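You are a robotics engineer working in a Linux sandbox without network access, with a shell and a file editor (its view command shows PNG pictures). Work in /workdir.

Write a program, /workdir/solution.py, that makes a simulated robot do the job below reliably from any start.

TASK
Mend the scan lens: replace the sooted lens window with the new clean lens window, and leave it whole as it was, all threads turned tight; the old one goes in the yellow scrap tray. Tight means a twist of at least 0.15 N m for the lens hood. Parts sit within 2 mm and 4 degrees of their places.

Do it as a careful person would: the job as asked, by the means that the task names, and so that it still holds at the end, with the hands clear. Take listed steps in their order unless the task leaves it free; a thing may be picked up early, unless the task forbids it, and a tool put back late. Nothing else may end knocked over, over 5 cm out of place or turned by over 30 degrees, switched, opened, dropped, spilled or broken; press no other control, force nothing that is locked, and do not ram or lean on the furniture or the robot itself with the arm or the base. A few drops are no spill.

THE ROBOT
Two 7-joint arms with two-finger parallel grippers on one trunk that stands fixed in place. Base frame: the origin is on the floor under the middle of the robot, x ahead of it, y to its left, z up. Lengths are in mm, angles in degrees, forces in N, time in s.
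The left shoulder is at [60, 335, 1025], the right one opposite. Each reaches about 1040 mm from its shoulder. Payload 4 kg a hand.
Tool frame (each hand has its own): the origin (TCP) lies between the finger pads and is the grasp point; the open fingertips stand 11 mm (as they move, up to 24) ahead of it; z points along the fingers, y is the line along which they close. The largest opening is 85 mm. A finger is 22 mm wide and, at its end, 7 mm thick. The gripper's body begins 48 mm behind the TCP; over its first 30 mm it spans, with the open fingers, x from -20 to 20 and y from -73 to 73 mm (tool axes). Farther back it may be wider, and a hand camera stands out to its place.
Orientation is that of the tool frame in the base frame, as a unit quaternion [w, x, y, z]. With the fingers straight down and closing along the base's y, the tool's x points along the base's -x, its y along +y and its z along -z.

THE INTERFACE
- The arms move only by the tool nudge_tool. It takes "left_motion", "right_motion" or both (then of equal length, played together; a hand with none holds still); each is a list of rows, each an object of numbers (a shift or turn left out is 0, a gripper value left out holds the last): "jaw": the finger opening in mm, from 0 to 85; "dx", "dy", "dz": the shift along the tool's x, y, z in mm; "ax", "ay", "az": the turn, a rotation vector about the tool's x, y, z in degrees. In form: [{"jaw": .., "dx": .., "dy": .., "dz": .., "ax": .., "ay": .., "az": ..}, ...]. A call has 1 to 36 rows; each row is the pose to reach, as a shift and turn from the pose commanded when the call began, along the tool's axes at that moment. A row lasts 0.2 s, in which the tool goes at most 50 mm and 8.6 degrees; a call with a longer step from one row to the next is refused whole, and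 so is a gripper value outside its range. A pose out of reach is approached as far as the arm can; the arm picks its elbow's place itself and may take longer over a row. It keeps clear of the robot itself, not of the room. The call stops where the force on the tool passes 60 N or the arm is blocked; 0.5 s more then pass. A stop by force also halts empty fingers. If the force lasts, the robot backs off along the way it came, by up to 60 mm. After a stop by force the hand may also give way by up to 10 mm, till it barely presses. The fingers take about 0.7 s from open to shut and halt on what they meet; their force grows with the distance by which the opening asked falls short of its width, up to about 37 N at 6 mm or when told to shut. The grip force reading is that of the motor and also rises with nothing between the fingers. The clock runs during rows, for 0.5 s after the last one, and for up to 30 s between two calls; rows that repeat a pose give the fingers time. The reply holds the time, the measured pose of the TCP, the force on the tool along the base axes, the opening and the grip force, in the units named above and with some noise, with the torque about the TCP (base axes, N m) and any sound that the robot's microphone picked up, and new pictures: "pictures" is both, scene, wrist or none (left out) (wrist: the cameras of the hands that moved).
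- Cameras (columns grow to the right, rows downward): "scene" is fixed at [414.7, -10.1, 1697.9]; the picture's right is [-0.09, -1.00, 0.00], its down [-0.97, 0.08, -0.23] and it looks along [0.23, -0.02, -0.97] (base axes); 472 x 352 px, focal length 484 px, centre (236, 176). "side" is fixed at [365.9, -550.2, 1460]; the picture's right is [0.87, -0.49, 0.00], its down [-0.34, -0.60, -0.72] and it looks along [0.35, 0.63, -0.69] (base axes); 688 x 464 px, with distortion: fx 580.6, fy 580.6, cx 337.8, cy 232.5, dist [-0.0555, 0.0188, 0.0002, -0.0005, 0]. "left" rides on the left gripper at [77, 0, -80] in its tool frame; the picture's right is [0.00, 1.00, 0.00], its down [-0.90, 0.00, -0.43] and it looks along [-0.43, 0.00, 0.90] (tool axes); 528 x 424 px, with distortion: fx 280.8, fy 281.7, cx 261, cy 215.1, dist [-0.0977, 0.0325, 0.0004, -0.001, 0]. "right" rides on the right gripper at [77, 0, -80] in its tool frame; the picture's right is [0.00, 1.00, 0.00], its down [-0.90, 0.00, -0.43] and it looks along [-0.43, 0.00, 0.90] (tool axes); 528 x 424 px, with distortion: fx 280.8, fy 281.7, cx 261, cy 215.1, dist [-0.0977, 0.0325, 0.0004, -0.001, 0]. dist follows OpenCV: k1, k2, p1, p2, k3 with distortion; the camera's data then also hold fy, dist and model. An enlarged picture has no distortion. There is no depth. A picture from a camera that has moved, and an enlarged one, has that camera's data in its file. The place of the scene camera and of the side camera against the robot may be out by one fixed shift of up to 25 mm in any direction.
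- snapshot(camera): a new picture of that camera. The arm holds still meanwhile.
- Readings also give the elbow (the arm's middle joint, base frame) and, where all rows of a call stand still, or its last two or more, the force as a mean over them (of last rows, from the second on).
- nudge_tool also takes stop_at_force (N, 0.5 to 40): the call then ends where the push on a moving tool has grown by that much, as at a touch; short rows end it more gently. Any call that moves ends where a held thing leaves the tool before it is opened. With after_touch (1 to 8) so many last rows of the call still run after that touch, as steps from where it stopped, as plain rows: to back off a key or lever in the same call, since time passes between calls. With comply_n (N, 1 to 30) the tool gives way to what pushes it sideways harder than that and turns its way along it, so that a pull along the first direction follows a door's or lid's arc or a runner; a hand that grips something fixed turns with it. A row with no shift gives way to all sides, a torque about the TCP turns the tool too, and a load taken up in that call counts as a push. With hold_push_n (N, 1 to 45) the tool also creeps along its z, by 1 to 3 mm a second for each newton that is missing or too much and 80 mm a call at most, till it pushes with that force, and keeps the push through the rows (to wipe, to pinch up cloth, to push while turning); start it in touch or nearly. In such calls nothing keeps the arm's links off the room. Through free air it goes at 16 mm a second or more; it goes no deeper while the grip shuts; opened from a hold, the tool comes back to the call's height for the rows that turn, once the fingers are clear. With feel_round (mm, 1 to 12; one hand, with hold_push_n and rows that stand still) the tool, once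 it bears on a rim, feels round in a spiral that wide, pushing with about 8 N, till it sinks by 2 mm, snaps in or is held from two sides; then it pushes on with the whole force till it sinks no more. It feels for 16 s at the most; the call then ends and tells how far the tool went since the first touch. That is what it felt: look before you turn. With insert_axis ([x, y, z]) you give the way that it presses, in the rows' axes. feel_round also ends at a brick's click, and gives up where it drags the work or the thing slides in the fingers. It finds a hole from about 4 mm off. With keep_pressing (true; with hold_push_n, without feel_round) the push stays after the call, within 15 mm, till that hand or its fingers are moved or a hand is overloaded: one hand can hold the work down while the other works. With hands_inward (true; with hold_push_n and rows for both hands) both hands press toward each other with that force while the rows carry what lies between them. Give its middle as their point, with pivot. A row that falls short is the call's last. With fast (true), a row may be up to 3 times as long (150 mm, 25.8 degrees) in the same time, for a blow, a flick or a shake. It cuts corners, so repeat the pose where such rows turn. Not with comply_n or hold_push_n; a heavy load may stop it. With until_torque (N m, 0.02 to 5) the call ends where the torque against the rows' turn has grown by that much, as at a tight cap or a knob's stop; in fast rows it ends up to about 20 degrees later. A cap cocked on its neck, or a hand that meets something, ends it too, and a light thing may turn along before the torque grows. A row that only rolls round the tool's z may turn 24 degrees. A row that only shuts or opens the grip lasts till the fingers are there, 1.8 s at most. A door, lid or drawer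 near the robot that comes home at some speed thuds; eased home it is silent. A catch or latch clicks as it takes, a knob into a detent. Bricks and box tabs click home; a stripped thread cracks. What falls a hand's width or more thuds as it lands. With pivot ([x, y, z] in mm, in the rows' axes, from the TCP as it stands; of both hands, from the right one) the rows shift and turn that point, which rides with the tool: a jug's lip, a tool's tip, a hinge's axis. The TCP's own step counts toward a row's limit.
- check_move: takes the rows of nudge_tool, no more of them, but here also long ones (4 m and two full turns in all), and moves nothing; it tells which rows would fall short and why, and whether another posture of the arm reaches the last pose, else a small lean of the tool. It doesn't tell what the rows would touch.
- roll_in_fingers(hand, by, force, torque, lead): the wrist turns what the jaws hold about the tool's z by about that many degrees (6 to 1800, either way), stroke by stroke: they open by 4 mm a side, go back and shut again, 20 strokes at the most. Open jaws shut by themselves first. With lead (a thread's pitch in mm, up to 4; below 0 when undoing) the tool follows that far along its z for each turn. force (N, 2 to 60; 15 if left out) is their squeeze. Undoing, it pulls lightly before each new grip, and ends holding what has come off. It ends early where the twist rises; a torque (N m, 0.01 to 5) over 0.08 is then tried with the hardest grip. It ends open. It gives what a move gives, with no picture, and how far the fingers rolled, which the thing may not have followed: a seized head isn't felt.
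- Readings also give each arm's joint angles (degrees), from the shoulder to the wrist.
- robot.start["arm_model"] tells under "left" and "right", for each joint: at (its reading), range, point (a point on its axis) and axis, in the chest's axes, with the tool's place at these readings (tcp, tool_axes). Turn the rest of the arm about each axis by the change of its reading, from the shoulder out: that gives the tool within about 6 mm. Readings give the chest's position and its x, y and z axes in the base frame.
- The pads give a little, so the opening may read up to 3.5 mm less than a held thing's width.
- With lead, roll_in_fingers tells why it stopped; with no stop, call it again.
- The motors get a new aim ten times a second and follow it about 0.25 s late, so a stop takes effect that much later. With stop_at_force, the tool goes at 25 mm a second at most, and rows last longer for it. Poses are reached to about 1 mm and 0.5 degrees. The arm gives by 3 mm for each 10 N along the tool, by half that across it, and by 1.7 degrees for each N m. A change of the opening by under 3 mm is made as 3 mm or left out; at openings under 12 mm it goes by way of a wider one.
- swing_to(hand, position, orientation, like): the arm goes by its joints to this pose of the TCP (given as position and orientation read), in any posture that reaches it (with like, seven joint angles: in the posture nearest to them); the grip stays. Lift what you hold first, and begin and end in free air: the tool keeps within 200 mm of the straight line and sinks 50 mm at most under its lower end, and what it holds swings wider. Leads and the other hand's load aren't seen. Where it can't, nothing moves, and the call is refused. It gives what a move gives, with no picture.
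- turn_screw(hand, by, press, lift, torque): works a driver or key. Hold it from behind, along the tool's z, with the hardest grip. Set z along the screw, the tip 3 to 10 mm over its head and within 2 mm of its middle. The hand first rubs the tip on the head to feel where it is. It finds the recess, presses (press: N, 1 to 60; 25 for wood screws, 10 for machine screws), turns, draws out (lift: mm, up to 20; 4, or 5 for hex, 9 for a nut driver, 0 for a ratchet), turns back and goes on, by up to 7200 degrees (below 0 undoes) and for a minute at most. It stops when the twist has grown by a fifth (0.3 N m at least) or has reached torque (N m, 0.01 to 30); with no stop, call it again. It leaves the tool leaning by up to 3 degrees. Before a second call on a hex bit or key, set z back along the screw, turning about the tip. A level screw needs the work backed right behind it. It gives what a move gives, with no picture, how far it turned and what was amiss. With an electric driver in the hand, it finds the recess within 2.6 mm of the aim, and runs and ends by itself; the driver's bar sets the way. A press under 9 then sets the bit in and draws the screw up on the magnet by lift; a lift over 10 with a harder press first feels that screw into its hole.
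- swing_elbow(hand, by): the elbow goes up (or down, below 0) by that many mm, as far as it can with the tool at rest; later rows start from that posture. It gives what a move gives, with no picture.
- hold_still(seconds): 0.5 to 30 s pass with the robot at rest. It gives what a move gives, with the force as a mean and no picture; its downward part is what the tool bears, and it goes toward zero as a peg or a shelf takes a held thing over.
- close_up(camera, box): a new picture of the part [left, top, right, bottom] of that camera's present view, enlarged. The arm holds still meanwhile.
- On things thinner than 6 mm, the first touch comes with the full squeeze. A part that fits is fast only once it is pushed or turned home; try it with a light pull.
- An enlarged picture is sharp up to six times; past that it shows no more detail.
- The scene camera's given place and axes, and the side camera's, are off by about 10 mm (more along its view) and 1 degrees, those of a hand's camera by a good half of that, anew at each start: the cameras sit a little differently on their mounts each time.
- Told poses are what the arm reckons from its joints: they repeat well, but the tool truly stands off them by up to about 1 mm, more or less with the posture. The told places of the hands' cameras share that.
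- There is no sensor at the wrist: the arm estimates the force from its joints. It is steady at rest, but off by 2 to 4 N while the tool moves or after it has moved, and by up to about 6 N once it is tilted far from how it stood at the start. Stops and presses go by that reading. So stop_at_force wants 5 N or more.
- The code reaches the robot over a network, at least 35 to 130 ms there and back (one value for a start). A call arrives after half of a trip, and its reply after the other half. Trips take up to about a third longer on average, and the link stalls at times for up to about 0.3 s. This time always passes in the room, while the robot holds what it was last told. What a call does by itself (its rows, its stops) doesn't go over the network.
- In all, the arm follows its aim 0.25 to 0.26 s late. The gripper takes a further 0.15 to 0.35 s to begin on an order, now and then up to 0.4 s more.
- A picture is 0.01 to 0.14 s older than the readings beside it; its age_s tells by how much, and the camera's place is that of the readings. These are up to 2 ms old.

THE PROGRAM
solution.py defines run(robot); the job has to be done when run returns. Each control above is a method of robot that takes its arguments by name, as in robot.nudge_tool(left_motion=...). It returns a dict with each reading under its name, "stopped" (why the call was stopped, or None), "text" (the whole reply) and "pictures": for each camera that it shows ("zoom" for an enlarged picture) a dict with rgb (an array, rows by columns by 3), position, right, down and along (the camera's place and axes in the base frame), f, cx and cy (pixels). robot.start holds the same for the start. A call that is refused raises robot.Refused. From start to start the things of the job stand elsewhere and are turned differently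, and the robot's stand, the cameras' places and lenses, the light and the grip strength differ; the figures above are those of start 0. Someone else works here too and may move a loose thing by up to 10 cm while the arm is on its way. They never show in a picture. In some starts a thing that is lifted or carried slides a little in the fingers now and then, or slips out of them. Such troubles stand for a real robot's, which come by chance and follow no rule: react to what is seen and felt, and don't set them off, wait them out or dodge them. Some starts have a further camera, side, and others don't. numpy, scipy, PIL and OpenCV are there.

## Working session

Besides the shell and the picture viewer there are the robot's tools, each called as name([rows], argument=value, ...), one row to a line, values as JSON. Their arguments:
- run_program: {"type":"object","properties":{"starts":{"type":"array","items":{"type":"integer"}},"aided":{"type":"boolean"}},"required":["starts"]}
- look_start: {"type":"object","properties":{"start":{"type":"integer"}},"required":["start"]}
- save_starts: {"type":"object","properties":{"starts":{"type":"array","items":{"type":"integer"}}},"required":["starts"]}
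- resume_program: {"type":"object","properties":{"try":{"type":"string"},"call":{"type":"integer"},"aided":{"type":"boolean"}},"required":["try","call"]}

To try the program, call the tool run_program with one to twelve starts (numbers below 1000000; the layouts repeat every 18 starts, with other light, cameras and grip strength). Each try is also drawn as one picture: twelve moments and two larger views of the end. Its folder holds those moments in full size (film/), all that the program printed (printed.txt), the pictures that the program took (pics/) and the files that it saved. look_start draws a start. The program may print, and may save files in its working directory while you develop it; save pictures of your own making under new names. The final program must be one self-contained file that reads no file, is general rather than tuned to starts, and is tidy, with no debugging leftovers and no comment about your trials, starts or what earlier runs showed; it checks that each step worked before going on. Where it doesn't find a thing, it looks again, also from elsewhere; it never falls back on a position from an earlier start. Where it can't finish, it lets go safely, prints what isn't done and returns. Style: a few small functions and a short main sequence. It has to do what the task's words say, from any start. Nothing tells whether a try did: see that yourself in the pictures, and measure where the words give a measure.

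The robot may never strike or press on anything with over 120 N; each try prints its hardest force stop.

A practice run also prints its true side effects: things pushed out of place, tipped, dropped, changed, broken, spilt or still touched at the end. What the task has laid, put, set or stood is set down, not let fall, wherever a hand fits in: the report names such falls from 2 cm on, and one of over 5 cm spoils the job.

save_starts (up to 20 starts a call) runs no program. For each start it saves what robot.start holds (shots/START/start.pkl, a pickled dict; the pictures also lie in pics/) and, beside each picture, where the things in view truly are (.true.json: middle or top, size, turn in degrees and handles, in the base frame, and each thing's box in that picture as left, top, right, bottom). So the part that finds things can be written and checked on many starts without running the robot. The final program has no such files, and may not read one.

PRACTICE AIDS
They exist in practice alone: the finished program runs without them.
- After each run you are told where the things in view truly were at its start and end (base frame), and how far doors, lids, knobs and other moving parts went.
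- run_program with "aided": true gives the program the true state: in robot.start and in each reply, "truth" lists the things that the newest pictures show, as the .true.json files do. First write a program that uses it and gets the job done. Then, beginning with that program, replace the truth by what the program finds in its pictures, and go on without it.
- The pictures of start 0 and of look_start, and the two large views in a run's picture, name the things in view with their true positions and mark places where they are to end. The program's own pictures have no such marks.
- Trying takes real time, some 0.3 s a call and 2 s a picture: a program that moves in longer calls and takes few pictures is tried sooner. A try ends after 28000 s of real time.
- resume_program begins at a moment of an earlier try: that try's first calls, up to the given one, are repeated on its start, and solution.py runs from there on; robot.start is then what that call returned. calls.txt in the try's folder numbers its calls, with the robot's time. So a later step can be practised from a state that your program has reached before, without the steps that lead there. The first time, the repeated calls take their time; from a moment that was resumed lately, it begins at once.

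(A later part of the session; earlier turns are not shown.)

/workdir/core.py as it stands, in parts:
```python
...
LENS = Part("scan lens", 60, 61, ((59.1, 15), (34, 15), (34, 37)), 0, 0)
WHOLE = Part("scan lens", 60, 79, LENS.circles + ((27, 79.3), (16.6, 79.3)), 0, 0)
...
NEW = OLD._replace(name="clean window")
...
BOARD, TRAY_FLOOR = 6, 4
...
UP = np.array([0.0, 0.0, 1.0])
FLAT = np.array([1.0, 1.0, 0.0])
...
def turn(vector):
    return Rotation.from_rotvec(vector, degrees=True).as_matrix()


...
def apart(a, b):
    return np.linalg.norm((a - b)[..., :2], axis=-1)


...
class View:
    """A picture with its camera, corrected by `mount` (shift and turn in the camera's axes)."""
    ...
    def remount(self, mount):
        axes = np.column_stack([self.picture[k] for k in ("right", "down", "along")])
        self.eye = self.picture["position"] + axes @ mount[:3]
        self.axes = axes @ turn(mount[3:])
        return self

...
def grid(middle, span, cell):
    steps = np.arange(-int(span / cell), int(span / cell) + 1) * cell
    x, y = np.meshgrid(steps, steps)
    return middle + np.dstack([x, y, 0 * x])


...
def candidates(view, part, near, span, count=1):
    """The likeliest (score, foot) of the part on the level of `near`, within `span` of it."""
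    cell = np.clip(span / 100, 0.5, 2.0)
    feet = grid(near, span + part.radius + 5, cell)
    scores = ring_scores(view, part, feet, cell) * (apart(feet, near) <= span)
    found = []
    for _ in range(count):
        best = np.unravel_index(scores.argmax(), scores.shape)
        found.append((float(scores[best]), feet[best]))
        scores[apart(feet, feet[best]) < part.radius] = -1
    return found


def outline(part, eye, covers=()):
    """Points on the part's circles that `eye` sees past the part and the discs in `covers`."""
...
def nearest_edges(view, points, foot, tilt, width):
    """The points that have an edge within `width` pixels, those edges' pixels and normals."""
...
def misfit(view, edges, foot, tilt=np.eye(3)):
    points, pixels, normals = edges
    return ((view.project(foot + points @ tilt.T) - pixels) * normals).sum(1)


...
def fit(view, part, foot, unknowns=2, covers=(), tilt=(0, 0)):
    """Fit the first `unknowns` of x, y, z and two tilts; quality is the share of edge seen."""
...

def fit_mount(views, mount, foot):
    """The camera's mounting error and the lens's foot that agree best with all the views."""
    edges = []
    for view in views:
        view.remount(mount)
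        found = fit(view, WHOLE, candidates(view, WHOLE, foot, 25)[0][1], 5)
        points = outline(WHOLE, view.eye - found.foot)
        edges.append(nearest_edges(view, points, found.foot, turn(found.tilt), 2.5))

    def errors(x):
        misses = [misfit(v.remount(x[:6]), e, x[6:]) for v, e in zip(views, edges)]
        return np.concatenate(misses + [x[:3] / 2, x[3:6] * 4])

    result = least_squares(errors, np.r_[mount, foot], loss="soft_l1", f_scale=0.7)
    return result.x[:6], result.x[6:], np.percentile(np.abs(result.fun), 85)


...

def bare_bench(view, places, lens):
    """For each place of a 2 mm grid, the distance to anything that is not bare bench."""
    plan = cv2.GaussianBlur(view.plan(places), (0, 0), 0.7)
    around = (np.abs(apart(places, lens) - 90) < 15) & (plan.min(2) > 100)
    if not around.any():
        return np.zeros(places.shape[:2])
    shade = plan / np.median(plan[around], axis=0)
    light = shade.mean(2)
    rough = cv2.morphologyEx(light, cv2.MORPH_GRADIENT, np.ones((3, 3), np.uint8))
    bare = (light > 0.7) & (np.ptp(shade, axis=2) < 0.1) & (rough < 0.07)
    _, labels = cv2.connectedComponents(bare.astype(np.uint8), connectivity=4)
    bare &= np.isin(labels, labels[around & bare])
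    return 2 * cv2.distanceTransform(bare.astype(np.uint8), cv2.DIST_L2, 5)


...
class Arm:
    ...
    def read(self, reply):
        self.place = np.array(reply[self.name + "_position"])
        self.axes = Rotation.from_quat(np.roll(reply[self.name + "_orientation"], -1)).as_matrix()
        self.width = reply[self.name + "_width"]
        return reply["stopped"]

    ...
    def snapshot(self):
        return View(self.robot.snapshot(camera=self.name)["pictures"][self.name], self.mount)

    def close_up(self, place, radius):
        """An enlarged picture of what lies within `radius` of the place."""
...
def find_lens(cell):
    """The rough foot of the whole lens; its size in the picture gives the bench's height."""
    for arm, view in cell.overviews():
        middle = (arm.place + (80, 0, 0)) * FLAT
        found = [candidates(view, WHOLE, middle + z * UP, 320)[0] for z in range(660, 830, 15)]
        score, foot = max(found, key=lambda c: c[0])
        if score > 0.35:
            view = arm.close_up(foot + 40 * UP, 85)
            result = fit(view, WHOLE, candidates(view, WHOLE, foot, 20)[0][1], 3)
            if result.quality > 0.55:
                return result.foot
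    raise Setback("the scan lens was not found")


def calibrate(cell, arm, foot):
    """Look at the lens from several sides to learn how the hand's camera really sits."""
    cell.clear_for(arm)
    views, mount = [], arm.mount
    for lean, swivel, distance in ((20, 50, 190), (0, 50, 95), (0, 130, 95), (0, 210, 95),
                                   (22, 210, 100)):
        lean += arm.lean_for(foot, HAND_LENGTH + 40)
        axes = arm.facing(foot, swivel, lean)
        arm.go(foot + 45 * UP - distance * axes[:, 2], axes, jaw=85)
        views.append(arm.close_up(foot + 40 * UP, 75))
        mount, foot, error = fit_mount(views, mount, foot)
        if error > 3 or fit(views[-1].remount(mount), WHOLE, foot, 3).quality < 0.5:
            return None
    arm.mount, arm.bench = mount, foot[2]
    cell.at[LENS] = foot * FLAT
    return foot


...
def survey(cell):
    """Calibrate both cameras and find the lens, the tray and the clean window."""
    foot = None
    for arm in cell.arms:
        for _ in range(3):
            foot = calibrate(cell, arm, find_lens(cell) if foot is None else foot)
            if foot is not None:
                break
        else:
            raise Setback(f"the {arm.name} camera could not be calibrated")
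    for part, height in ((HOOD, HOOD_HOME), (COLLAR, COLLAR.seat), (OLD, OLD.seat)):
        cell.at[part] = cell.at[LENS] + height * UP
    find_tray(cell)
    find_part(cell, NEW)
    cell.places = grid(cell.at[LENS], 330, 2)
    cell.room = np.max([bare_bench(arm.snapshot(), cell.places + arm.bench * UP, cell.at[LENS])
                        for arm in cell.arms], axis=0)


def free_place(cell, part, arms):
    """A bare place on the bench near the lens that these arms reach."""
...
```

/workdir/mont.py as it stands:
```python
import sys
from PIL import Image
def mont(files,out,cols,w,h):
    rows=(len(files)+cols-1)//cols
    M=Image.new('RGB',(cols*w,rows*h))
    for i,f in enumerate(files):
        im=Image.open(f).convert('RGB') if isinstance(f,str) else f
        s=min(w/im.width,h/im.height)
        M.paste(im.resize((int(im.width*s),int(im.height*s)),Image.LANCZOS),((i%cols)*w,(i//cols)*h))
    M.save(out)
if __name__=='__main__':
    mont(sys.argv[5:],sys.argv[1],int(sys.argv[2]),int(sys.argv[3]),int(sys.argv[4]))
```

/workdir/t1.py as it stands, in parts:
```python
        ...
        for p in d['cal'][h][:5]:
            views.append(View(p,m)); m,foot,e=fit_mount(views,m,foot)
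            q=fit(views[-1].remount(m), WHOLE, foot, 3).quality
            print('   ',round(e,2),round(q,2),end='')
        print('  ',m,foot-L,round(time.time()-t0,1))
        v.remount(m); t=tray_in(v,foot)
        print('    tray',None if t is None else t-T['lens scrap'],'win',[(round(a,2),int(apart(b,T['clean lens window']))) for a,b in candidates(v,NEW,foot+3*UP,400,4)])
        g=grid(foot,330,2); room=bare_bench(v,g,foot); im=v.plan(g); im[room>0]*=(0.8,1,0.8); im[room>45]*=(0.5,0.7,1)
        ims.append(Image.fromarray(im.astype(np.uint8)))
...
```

View /workdir/pics/m.png

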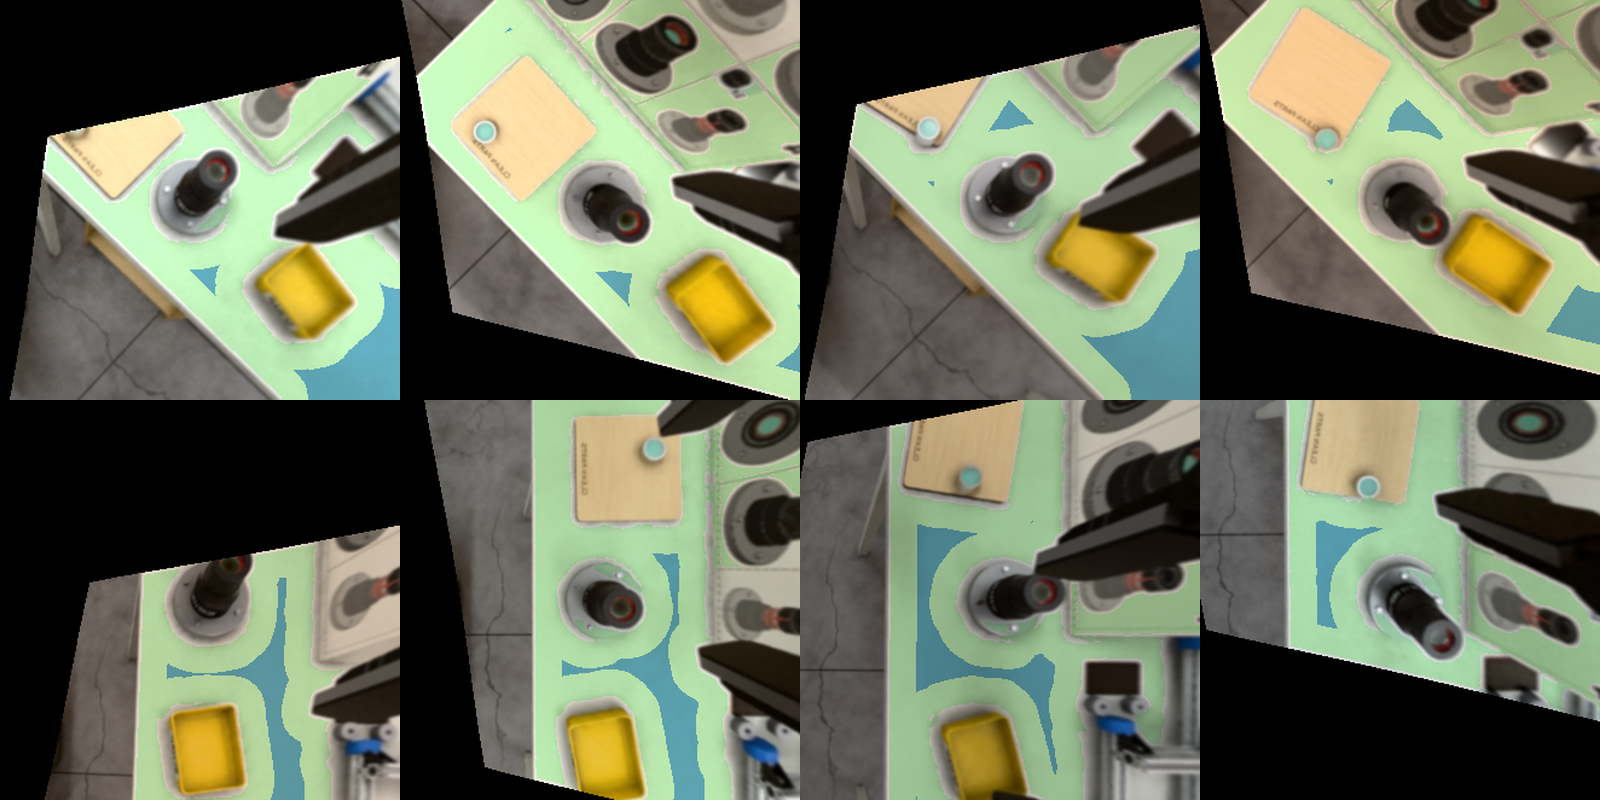

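```bash
cd /workdir; cat > ed.py <<'E'
import re
class Ed:
    def __init__(s,f='core.py'): s.f=f; s.s=open(f).read()
    def rep(s,a,b):
        assert s.s.count(a)==1,(s.s.count(a),a); s.s=s.s.replace(a,b)
    def fn(s,name,body):
        m=re.search(r'^def %s\(.*?(?=\n\n\n|\Z)'%name,s.s,re.S|re.M); assert m,name
        body=body.strip('\n')
        s.s=s.s[:m.start()]+body+(s.s[m.end():] if body else s.s[m.end()+3:])
        if not s.s.endswith('\n'): s.s+='\n'
    def meth(s,name,body):
        m=re.search(r'^    def %s\(.*?(?=\n\n    def |\n\n\n)'%name,s.s,re.S|re.M); assert m,name
        body=body.strip('\n')
        s.s=s.s[:m.start()]+body+(s.s[m.end():] if body else s.s[m.end()+2:])
    def save(s): open(s.f,'w').write(s.s)
E
python3 - <<'E'
from ed import Ed
e=Ed()
e.fn('fit_mount','''
def locate(view, part, foot, span, depth):
    """Search for the part within `span` across and `depth` in height, then fit its foot."""
    sight = foot + part.height * UP - view.eye
    levels = np.linspace(-depth, depth, 2 * int(depth / 5) + 1) if depth >= 5 else [0]
    found = [candidates(view, part, foot + sight * z / sight[2], span)[0] for z in levels]
    return fit(view, part, max(found, key=lambda c: c[0])[1], 3)


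def fit_mount(views, feet, mount):
    """The camera's mounting error and the lens's foot that agree best with all the views."""
    def errors(x):
        misses = [misfit(v.remount(x[:6]), e, x[6:]) for v, e in zip(views, edges)]
        return np.concatenate(misses + [x[:3] / 2, x[3:6] * 4])

    state = np.r_[mount, feet[-1]]
    for _ in range(2):
        edges = [nearest_edges(view, outline(WHOLE, view.eye - foot), foot, np.eye(3), 3)
                 for view, foot in zip(views, feet)]
        state = least_squares(errors, state, loss="soft_l1", f_scale=0.3).x
        error = np.median(np.abs(errors(state)))
        feet = [state[6:]] * len(views)
    return state[:6], state[6:], error
''')
e.rep("    cell = np.clip(span / 100, 0.5, 2.0)","    cell = np.clip((span + part.radius) / 100, 0.5, 2.0)")
e.fn('bare_bench','''
def room_on(surface, seeds):
    """For each place of a 2 mm grid, the distance to the edge of the surface with the seeds."""
    _, labels = cv2.connectedComponents(surface.astype(np.uint8), connectivity=4)
    joined = np.isin(labels, labels[seeds & surface])
    return 2 * cv2.distanceTransform(joined.astype(np.uint8), cv2.DIST_L2, 5)


def free_room(view, places, lens, window):
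    """The free room round each place: on the bare bench, and on the board with the window."""
    plan = cv2.GaussianBlur(view.plan(places), (0, 0), 0.7)
    around = (np.abs(apart(places, lens) - 85) < 15) & (plan.min(2) > 100)
    if not around.any():
        return np.zeros((2, *around.shape))
    shade = plan / np.median(plan[around], axis=0)
    light = shade.mean(2)
    rough = cv2.morphologyEx(light, cv2.MORPH_GRADIENT, np.ones((3, 3), np.uint8))
    rough = cv2.morphologyEx(rough, cv2.MORPH_CLOSE, np.ones((5, 5), np.uint8))
    bench = (light > 0.7) & (np.ptp(shade, axis=2) < 0.1) & (rough < 0.045)
    board = (light > 0.4) & (np.abs(shade[..., 2] - 0.66 * shade[..., 0]) < 0.13 * shade[..., 0])
    return room_on(bench, around), room_on(board, apart(places, window) < 35)
''')
e.rep("""            view = arm.close_up(foot + 40 * UP, 85)
            result = fit(view, WHOLE, candidates(view, WHOLE, foot, 20)[0][1], 3)
            if result.quality > 0.55:""","""            result = locate(arm.close_up(foot + 40 * UP, 85), WHOLE, foot, 15, 35)
            if result.quality > 0.5:""")
e.rep("""        views.append(arm.close_up(foot + 40 * UP, 75))
        mount, foot, error = fit_mount(views, mount, foot)
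        if error > 3 or fit(views[-1].remount(mount), WHOLE, foot, 3).quality < 0.5:
            return None
""","""        view = arm.close_up(foot + 40 * UP, 75).remount(mount)
        found = locate(view, WHOLE, foot, 30, 25)
        if found.quality < 0.4:
            return None
        views.append(view)
        mount, foot, error = fit_mount(views, [foot] * (len(views) - 1) + [found.foot], mount)
        if error > 1.2:
            return None
""")
e.rep("""    cell.places = grid(cell.at[LENS], 330, 2)
    cell.room = np.max([bare_bench(arm.snapshot(), cell.places + arm.bench * UP, cell.at[LENS])
                        for arm in cell.arms], axis=0)
""","""    places = grid(cell.at[LENS], 330, 2)
    bench, board = np.max([free_room(arm.snapshot(), places + arm.bench * UP, cell.at[LENS],
                                     cell.at[NEW]) for arm in cell.arms], axis=0)
    places[board > bench] += BOARD * UP
    cell.places, cell.room = places, np.maximum(bench, board)
""")
e.save()
e=Ed('t1.py')
e.rep("""            views.append(View(p,m)); m,foot,e=fit_mount(views,m,foot)
            q=fit(views[-1].remount(m), WHOLE, foot, 3).quality
""","""            views.append(View(p,m)); f=locate(views[-1],WHOLE,foot,30,25); q=f.quality; m,foot,e=fit_mount(views,[foot]*(len(views)-1)+[f.foot],m)
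""")
e.rep("room=bare_bench(v,g,foot)","room=np.max(free_room(v,g,foot,T['clean lens window']),axis=0)")
e.rep("        print('    tray'","        0 and print('    tray'")
e.save()
E
python3 t1.py
```

```text
1 left 0.63 [-12.1  10.9  25. ] 2nd 0.27 1.6
    0.22 0.53    0.19 0.55    0.17 0.73    0.25 0.56    0.33 0.64   [ 1.43 -2.38  5.43 -0.31  0.32  0.29] [ 0.5   1.29 -1.09] 4.3
1 right 0.63 [ -8. -10.  10.] 2nd 0.41 1.6
    0.25 0.53    0.32 0.58    0.22 0.75    0.27 0.61    0.34 0.68   [  0.62  -2.   -13.17  -0.59  -0.02  -0.95] [ 0.15 -0.49 -1.07] 4.3
10 left 0.63 [-9.6  8.4 10. ] 2nd 0.26 1.6
    0.24 0.57    0.18 0.63    0.22 0.68    0.54 0.52    0.4 0.66   [-3.22 -0.99  3.16 -0.3  -0.31 -0.51] [-0.62  0.8   0.4 ] 4.3
10 right 0.61 [ -9.2 -11.5  10. ] 2nd 0.41 1.5
    0.34 0.6    0.28 0.59    0.29 0.69    0.48 0.56    0.44 0.67   [ 2.06  0.28 -9.98 -0.14 -0.5  -0.07] [ 0.46  0.36 -1.08] 4.1
14 left 0.43 [ 6.2  0.4 -5. ] 2nd 0.28 1.6
    0.22 0.66    0.3 0.63    0.44 0.62    0.49 0.57    0.7 0.34   [-9.96 -5.06 -4.24 -0.36  2.88 -3.25] [ 2.63 -1.62 -2.11] 4.2
14 right 0.65 [-7.9 -1.  10. ] 2nd 0.57 1.5
    0.32 0.59    0.34 0.68    0.36 0.58    0.36 0.63    0.43 0.64   [-3.15  2.99 -5.11 -0.09  0.2  -0.25] [-1.26 -0.35 -0.28] 4.1
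16 left 0.53 [12.1  0.1 -5. ] 2nd 0.25 1.5
    0.15 0.62    0.24 0.62    0.37 0.77    0.38 0.52    0.39 0.73   [-6.23 -3.21 -3.36  0.42  0.87 -0.56] [ 0.3  -0.21  1.16] 4.2
16 right 0.58 [ -8. -21.  10.] 2nd 0.42 1.5
    0.23 0.61    0.24 0.64    0.31 0.75    0.44 0.64    0.38 0.63   [ 0.58 -4.3  -7.47  0.22 -0.05  0.2 ] [-0.06  0.24 -1.17] 4.1
```

View /workdir/pics/m.png

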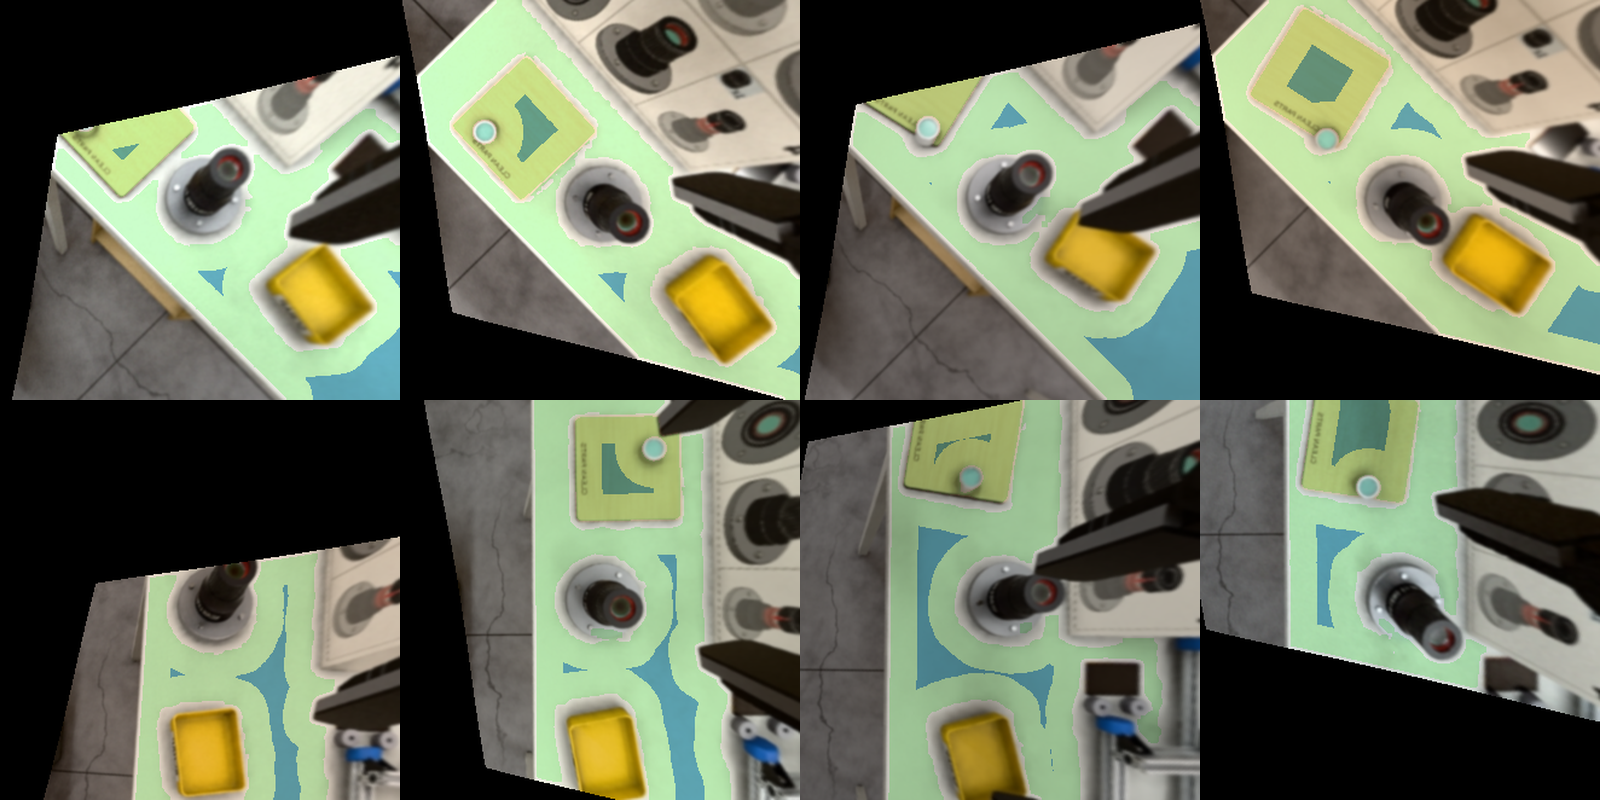

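```bash
cd /workdir; cat > t2.py <<'E'
from core import *
import pickle,time
np.set_printoptions(suppress=True, precision=2, linewidth=200)
def fit_mount(sights):
    def errors(x):
        ends = x[6:] + np.outer((15,79),UP)
        misses=[((ends - v.remount(x[:6]).eye) @ v.axes - seen)/(0.25,0.25,0.6) for v,seen in sights]
        return np.r_[np.ravel(misses), x[:3]/8, x[3:6]/0.6]
    v,seen=sights[0]
    r=least_squares(errors,np.r_[np.zeros(6),v.eye+v.axes@seen[0]],loss='soft_l1')
    return r.x[:6],r.x[6:],r.fun[:-6].reshape(-1,2,3)*(0.25,0.25,0.6)
for s in (1,10,14,16):
    d=pickle.load(open(f'runs/006_start{s}/data.pkl','rb'))
    T={t['name']:np.array(t.get('centre',t.get('top'))) for t in d['truth']}
    L=T['scan lens']*FLAT+740*UP
    for h in ('left','right'):
        S=[];m=np.zeros(6);foot=L+(5,-5,10);Q=[]
        for p in d['cal'][h][:7]:
            v=View(p,m); f=locate(v,WHOLE,foot,30,25); f=fit(v,WHOLE,f.foot,5); Q.append(f.quality)
            S.append((v,(f.foot+np.outer((15,79),turn(f.tilt)@UP)-v.eye)@v.axes)); m,foot,e=fit_mount(S)
            if len(S)in(5,7): print(s,h,len(S),m,foot-L,np.array(Q) if len(S)==7 else '',np.abs(e).max((1,2)))
        if s==14 and h=='left': print(e.reshape(7,6))
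E
python3 t2.py
```

```text
1 left 5 [ 1.42 -2.28  5.09 -0.32  0.31  0.26] [ 0.42  1.34 -0.89]  [0.07 0.23 0.24 0.17 0.19]
1 left 7 [ 1.4  -2.36  5.28 -0.31  0.3   0.37] [ 0.44  1.36 -1.11] [0.58 0.56 0.77 0.61 0.64 0.66 0.57] [0.14 0.18 0.3  0.19 0.21 0.49 0.53]
1 right 5 [  1.72  -1.89 -12.96  -0.53  -0.35  -0.44] [ 0.18 -0.52 -1.35]  [0.25 0.19 0.13 0.38 0.31]
1 right 7 [  1.82  -1.87 -13.03  -0.54  -0.37  -0.44] [ 0.16 -0.54 -1.16] [0.66 0.59 0.75 0.71 0.66 0.66 0.63] [0.22 0.23 0.18 0.48 0.35 0.15 0.47]
10 left 5 [-3.18 -0.96  3.55 -0.25 -0.33 -0.37] [-0.55  0.81  0.06]  [0.26 0.22 0.84 0.37 0.19]
10 left 7 [-3.42 -0.33  3.44 -0.13 -0.28 -0.42] [-0.81  0.8   0.17] [0.6  0.66 0.7  0.63 0.69 0.68 0.6 ] [0.14 0.44 1.17 0.38 0.12 1.04 0.96]
10 right 5 [ 1.8   0.72 -9.78 -0.04 -0.43 -0.2 ] [ 0.48  0.36 -1.12]  [0.53 0.37 1.12 0.91 0.3 ]
10 right 7 [ 1.75  0.61 -9.14  0.02 -0.44 -0.19] [ 0.53  0.42 -1.7 ] [0.61 0.58 0.71 0.72 0.66 0.69 0.62] [0.35 0.35 1.26 0.96 0.32 0.72 1.81]
14 left 5 [-5.24 -4.21 -5.07  0.03  1.51 -1.41] [ 1.71 -2.04 -2.37]  [0.4  0.54 2.27 1.67 1.28]
14 left 7 [-2.18 -4.42 -6.58 -0.03  0.75 -0.41] [ 0.91 -1.63 -1.22] [0.68 0.63 0.66 0.69 0.75 0.66 0.64] [0.45 0.52 2.39 1.53 0.33 0.43 0.34]
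[[ 0.21  0.1   0.18  0.08  0.28  0.45]
 [-0.52  0.11 -0.14 -0.17 -0.09 -0.32]
 [ 2.23  1.36  0.84  2.39  1.55  0.86]
 [-1.52 -0.04 -1.19 -0.83 -0.07 -1.53]
 [-0.32 -0.18  0.21  0.33  0.33  0.2 ]
 [-0.28 -0.43  0.02  0.31 -0.21 -0.2 ]
 [ 0.16 -0.34 -0.34 -0.03 -0.21  0.06]]
14 right 5 [-2.96  2.72 -5.29 -0.17  0.16 -0.29] [-1.28 -0.4  -0.48]  [0.68 0.12 0.29 0.34 0.27]
14 right 7 [-3.07  2.67 -5.09 -0.16  0.2  -0.39] [-1.22 -0.47 -0.64] [0.69 0.67 0.64 0.69 0.62 0.68 0.59] [0.75 0.1  0.33 0.4  0.21 0.18 0.2 ]
16 left 5 [-5.56 -3.37 -3.65  0.38  0.66 -0.11] [ 0.3  -0.19  1.17]  [0.32 0.53 0.39 0.52 0.64]
16 left 7 [-5.67 -3.63 -2.81  0.43  0.69  0.06] [ 0.57 -0.14  0.32] [0.73 0.66 0.8  0.73 0.77 0.71 0.68] [0.29 0.51 0.32 0.7  0.61 0.67 0.62]
16 right 5 [ 0.67 -3.81 -7.8   0.29 -0.08  0.21] [-0.29  0.12 -1.  ]  [0.35 0.66 0.29 0.38 0.23]
16 right 7 [ 0.49 -4.18 -7.9   0.18 -0.03  0.17] [-0.29  0.07 -0.77] [0.62 0.64 0.76 0.66 0.63 0.64 0.57] [0.21 0.78 0.36 0.33 0.26 0.15 1.11]
```

```bash
cd /workdir; python3 - <<'E'
from ed import Ed
e=Ed()
e.fn('fit_mount','''
def fit_mount(sights):
    """The camera's mounting error and the lens's foot that agree best with all the sights.

    A sight is a view and, in its camera's axes, the two points of the lens's axis at AXIS_ENDS.
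    """
    def errors(x):
        misses = [(x[6:] + AXIS_ENDS - view.remount(x[:6]).eye) @ view.axes - ends
                  for view, ends in sights]
        return np.r_[np.ravel(np.divide(misses, (0.25, 0.25, 0.6))), x[:3] / 8, x[3:6] / 0.6]

    view, ends = sights[0]
    result = least_squares(errors, np.r_[np.zeros(6), view.eye + view.axes @ ends[0]],
                           loss="soft_l1")
    return result.x[:6], result.x[6:], np.abs(result.fun).mean()
''')
e.rep("UP = np.array([0.0, 0.0, 1.0])\n","UP = np.array([0.0, 0.0, 1.0])\nAXIS_ENDS = np.outer((15, 79), UP)\n")
e.rep("    views, mount = [], arm.mount","    sights, mount = [], arm.mount")
e.rep("""        found = locate(view, WHOLE, foot, 30, 25)
        if found.quality < 0.4:
            return None
        views.append(view)
        mount, foot, error = fit_mount(views, [foot] * (len(views) - 1) + [found.foot], mount)
        if error > 1.2:
""","""        found = fit(view, WHOLE, locate(view, WHOLE, foot, 30, 25).foot, 5)
        if found.quality < 0.4:
            return None
        sights.append((view, (found.foot + AXIS_ENDS @ turn(found.tilt).T - view.eye) @ view.axes))
        mount, foot, error = fit_mount(sights)
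        if error > 2:
""")
e.rep("""    def snapshot(self):
""","""    def settle(self):
        self.read(self.robot.hold_still(seconds=0.5))

    def snapshot(self):
""")
e.rep("""        point = ((place - self.place)""","""        self.settle()
        point = ((place - self.place)""")
e.save()
E
cat core.py debug.py > solution.py
```

```text
(no output)
```

run_program(starts=[0,1,3,4,5,7,14,16], aided=true)

```text
start 0: the program ran to its end; ended at 140 s after 64 calls; force stops 0; side effects: none; picture: runs/009_start0/film.png
truly, at the start (base frame, mm): scan lens middle [659.0, 24.0, 770.0], turned -92.0 degrees; clean lens window middle [619.0, -230.0, 753.0], turned -103.0 degrees; window collar middle [659.0, 24.0, 808.0], turned -92.0 degrees; lens hood middle [659.0, 24.0, 806.0], turned -92.0 degrees; sooted lens window middle [659.0, 24.0, 803.0], turned -92.0 degrees; lens scrap top [653.0, 195.0, 744.0], turned -75.0 degrees; yellow scrap tray middle [653.0, 195.0, 753.0], turned -75.0 degrees; lens parts board middle [606.0, -238.0, 743.0], turned -90.0 degrees
truly, at the end (base frame, mm): scan lens middle [659.0, 24.0, 770.0], turned -91.0 degrees; clean lens window middle [619.0, -230.0, 753.0], turned -103.0 degrees; window collar middle [659.0, 24.0, 808.0], turned -90.0 degrees; lens hood middle [659.0, 24.0, 808.0], turned 27.0 degrees; sooted lens window middle [659.0, 24.0, 803.0], turned -90.0 degrees; lens scrap top [653.0, 195.0, 744.0], turned -75.0 degrees; lens parts board middle [606.0, -238.0, 743.0], turned -90.0 degrees; yellow scrap tray middle [653.0, 195.0, 753.0], turned -75.0 degrees
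Not done: the lens hood did not come off

start 1: the program ran to its end; ended at 153 s after 66 calls; force stops 0; side effects: none; picture: runs/009_start1/film.png
truly, at the start (base frame, mm): scan lens middle [660.0, -29.0, 770.0], turned -123.0 degrees; clean lens window middle [469.0, -143.0, 753.0], turned -96.0 degrees; window collar middle [660.0, -29.0, 808.0], turned -123.0 degrees; lens hood middle [660.0, -29.0, 806.0], turned -123.0 degrees; sooted lens window middle [660.0, -29.0, 803.0], turned -123.0 degrees; lens scrap top [840.0, 131.0, 744.0], turned -128.0 degrees; lens parts board middle [533.0, -148.0, 743.0], turned -133.0 degrees; scan lens leaflet middle [732.0, -300.0, 873.0], turned -133.0 degrees; amber laser shield middle [846.0, -457.0, 1060.0], slid to 165.0 (shut 0.0, open 165.0); yellow scrap tray middle [840.0, 131.0, 753.0], turned -128.0 degrees
truly, at the end (base frame, mm): scan lens middle [661.0, -29.0, 770.0], turned -121.0 degrees; clean lens window middle [469.0, -143.0, 753.0], turned -96.0 degrees; window collar middle [661.0, -29.0, 808.0], turned -120.0 degrees; lens hood middle [661.0, -29.0, 808.0], turned -71.0 degrees; sooted lens window middle [661.0, -29.0, 803.0], turned -120.0 degrees; lens scrap top [840.0, 131.0, 744.0], turned -128.0 degrees; scan lens leaflet middle [732.0, -300.0, 873.0], turned -133.0 degrees; lens parts board middle [533.0, -148.0, 743.0], turned -133.0 degrees; amber laser shield middle [846.0, -457.0, 1060.0], slid to 165.0 (shut 0.0, open 165.0)
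truly, parts that move: amber laser shield slides from 0 (shut) to 165 (open) mm: 165 at the start, 165 to 165 on the way, 165 at the end
Not done: the lens hood did not come off

start 3: the program ran to its end; ended at 151 s after 64 calls; force stops 0; side effects: none; picture: runs/009_start3/film.png
truly, at the start (base frame, mm): scan lens middle [619.0, -6.0, 770.0], turned -95.0 degrees; clean lens window middle [660.0, -221.0, 753.0], turned 98.0 degrees; window collar middle [619.0, -6.0, 808.0], turned -95.0 degrees; lens hood middle [619.0, -6.0, 806.0], turned -95.0 degrees; sooted lens window middle [619.0, -6.0, 803.0], turned -95.0 degrees; lens scrap top [591.0, 214.0, 744.0], turned -98.0 degrees; yellow scrap tray middle [591.0, 214.0, 753.0], turned -98.0 degrees; lens parts board middle [640.0, -207.0, 743.0], turned -113.0 degrees; grey spacer middle [838.0, 183.0, 748.0], turned -90.0 degrees; scan lens leaflet middle [890.0, -140.0, 873.0], turned -90.0 degrees
truly, at the end (base frame, mm): scan lens middle [619.0, -6.0, 770.0], turned -95.0 degrees; clean lens window middle [660.0, -221.0, 753.0], turned 98.0 degrees; window collar middle [619.0, -6.0, 808.0], turned -94.0 degrees; lens hood middle [619.0, -6.0, 808.0], turned -45.0 degrees; sooted lens window middle [619.0, -6.0, 803.0], turned -94.0 degrees; lens scrap top [591.0, 214.0, 744.0], turned -98.0 degrees; yellow scrap tray middle [591.0, 214.0, 753.0], turned -98.0 degrees; lens parts board middle [640.0, -207.0, 743.0], turned -113.0 degrees
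Not done: the lens hood did not come off

start 4: the program ran to its end; ended at 139 s after 64 calls; force stops 0; side effects: none; picture: runs/009_start4/film.png
truly, at the start (base frame, mm): scan lens middle [655.0, 85.0, 770.0], turned -43.0 degrees; clean lens window middle [731.0, -96.0, 753.0], turned -126.0 degrees; window collar middle [655.0, 85.0, 808.0], turned -43.0 degrees; lens hood middle [655.0, 85.0, 806.0], turned -43.0 degrees; sooted lens window middle [655.0, 85.0, 803.0], turned -43.0 degrees; lens scrap top [722.0, 308.0, 744.0], turned -65.0 degrees; lens parts board middle [689.0, -173.0, 743.0], turned -86.0 degrees; yellow scrap tray middle [722.0, 308.0, 753.0], turned -65.0 degrees; scan lens leaflet middle [919.0, -90.0, 873.0], turned -90.0 degrees
truly, at the end (base frame, mm): scan lens middle [655.0, 85.0, 770.0], turned -43.0 degrees; clean lens window middle [731.0, -96.0, 753.0], turned -126.0 degrees; window collar middle [655.0, 85.0, 808.0], turned -42.0 degrees; lens hood middle [655.0, 85.0, 808.0], turned 85.0 degrees; sooted lens window middle [655.0, 85.0, 803.0], turned -42.0 degrees; lens scrap top [722.0, 308.0, 744.0], turned -65.0 degrees; yellow scrap tray middle [722.0, 308.0, 753.0], turned -65.0 degrees; lens parts board middle [689.0, -173.0, 743.0], turned -86.0 degrees
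Not done: the lens hood did not come off

start 5: the program ran to its end; ended at 151 s after 68 calls; force stops 0; side effects: none; picture: runs/009_start5/film.png
truly, at the start (base frame, mm): scan lens middle [615.0, -12.0, 770.0], turned -84.0 degrees; clean lens window middle [711.0, -173.0, 753.0], turned 157.0 degrees; window collar middle [615.0, -12.0, 808.0], turned -84.0 degrees; lens hood middle [615.0, -12.0, 806.0], turned -84.0 degrees; sooted lens window middle [615.0, -12.0, 803.0], turned -84.0 degrees; lens scrap top [634.0, 254.0, 744.0], turned -78.0 degrees; yellow scrap tray middle [634.0, 254.0, 753.0], turned -78.0 degrees; lens parts board middle [645.0, -198.0, 743.0], turned -93.0 degrees
truly, at the end (base frame, mm): scan lens middle [615.0, -12.0, 770.0], turned -84.0 degrees; clean lens window middle [711.0, -173.0, 753.0], turned 157.0 degrees; window collar middle [615.0, -12.0, 808.0], turned -83.0 degrees; lens hood middle [615.0, -12.0, 808.0], turned -33.0 degrees; sooted lens window middle [615.0, -12.0, 803.0], turned -83.0 degrees; lens scrap top [634.0, 254.0, 744.0], turned -78.0 degrees; yellow scrap tray middle [634.0, 254.0, 753.0], turned -78.0 degrees; lens parts board middle [645.0, -198.0, 743.0], turned -93.0 degrees
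Not done: the lens hood did not come off

start 7: the program ran to its end; ended at 141 s after 64 calls; force stops 0; side effects: none; picture: runs/009_start7/film.png
truly, at the start (base frame, mm): scan lens middle [642.0, 41.0, 770.0], turned -100.0 degrees; clean lens window middle [584.0, -251.0, 753.0], turned 98.0 degrees; window collar middle [642.0, 41.0, 808.0], turned -100.0 degrees; lens hood middle [642.0, 41.0, 806.0], turned -100.0 degrees; sooted lens window middle [642.0, 41.0, 803.0], turned -100.0 degrees; lens scrap top [633.0, 252.0, 744.0], turned -65.0 degrees; yellow scrap tray middle [633.0, 252.0, 753.0], turned -65.0 degrees; lens parts board middle [646.0, -219.0, 743.0], turned -68.0 degrees; grey spacer middle [838.0, 183.0, 748.0], turned -90.0 degrees
truly, at the end (base frame, mm): scan lens middle [642.0, 41.0, 770.0], turned -99.0 degrees; clean lens window middle [584.0, -251.0, 753.0], turned 98.0 degrees; window collar middle [642.0, 41.0, 808.0], turned -98.0 degrees; lens hood middle [642.0, 41.0, 808.0], turned 20.0 degrees; sooted lens window middle [642.0, 41.0, 803.0], turned -99.0 degrees; lens scrap top [633.0, 252.0, 744.0], turned -65.0 degrees; yellow scrap tray middle [633.0, 252.0, 753.0], turned -65.0 degrees; lens parts board middle [646.0, -219.0, 743.0], turned -68.0 degrees
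Not done: the lens hood did not come off

start 14: the program ran to its end; ended at 151 s after 64 calls; force stops 0; side effects: none; picture: runs/009_start14/film.png
truly, at the start (base frame, mm): scan lens middle [612.0, -122.0, 770.0], turned -106.0 degrees; clean lens window middle [689.0, -361.0, 753.0], turned -114.0 degrees; window collar middle [612.0, -122.0, 808.0], turned -106.0 degrees; lens hood middle [612.0, -122.0, 806.0], turned -106.0 degrees; sooted lens window middle [612.0, -122.0, 803.0], turned -106.0 degrees; lens scrap top [611.0, 123.0, 744.0], turned -100.0 degrees; yellow scrap tray middle [611.0, 123.0, 753.0], turned -100.0 degrees; lens parts board middle [655.0, -337.0, 743.0], turned -91.0 degrees
truly, at the end (base frame, mm): scan lens middle [612.0, -122.0, 770.0], turned -107.0 degrees; clean lens window middle [689.0, -361.0, 753.0], turned -114.0 degrees; window collar middle [612.0, -122.0, 808.0], turned -106.0 degrees; lens hood middle [612.0, -122.0, 808.0], turned -46.0 degrees; sooted lens window middle [612.0, -122.0, 803.0], turned -106.0 degrees; lens scrap top [611.0, 123.0, 744.0], turned -100.0 degrees; lens parts board middle [655.0, -337.0, 743.0], turned -91.0 degrees; yellow scrap tray middle [611.0, 123.0, 753.0], turned -100.0 degrees
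Not done: the lens hood did not come off

start 16: the program ran to its end; ended at 149 s after 64 calls; force stops 0; side effects: none; picture: runs/009_start16/film.png
truly, at the start (base frame, mm): scan lens middle [738.0, 114.0, 770.0], turned -53.0 degrees; clean lens window middle [673.0, -75.0, 753.0], turned -176.0 degrees; window collar middle [738.0, 114.0, 808.0], turned -53.0 degrees; lens hood middle [738.0, 114.0, 806.0], turned -53.0 degrees; sooted lens window middle [738.0, 114.0, 803.0], turned -53.0 degrees; lens scrap top [700.0, 370.0, 744.0], turned -105.0 degrees; lens parts board middle [669.0, -141.0, 743.0], turned -81.0 degrees; yellow scrap tray middle [700.0, 370.0, 753.0], turned -105.0 degrees
truly, at the end (base frame, mm): scan lens middle [738.0, 114.0, 770.0], turned -53.0 degrees; clean lens window middle [673.0, -75.0, 753.0], turned -176.0 degrees; window collar middle [738.0, 114.0, 808.0], turned -52.0 degrees; lens hood middle [738.0, 114.0, 808.0], turned 57.0 degrees; sooted lens window middle [738.0, 114.0, 803.0], turned -52.0 degrees; lens scrap top [700.0, 370.0, 744.0], turned -105.0 degrees; yellow scrap tray middle [700.0, 370.0, 753.0], turned -105.0 degrees; lens parts board middle [669.0, -141.0, 743.0], turned -81.0 degrees
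Not done: the lens hood did not come off
```

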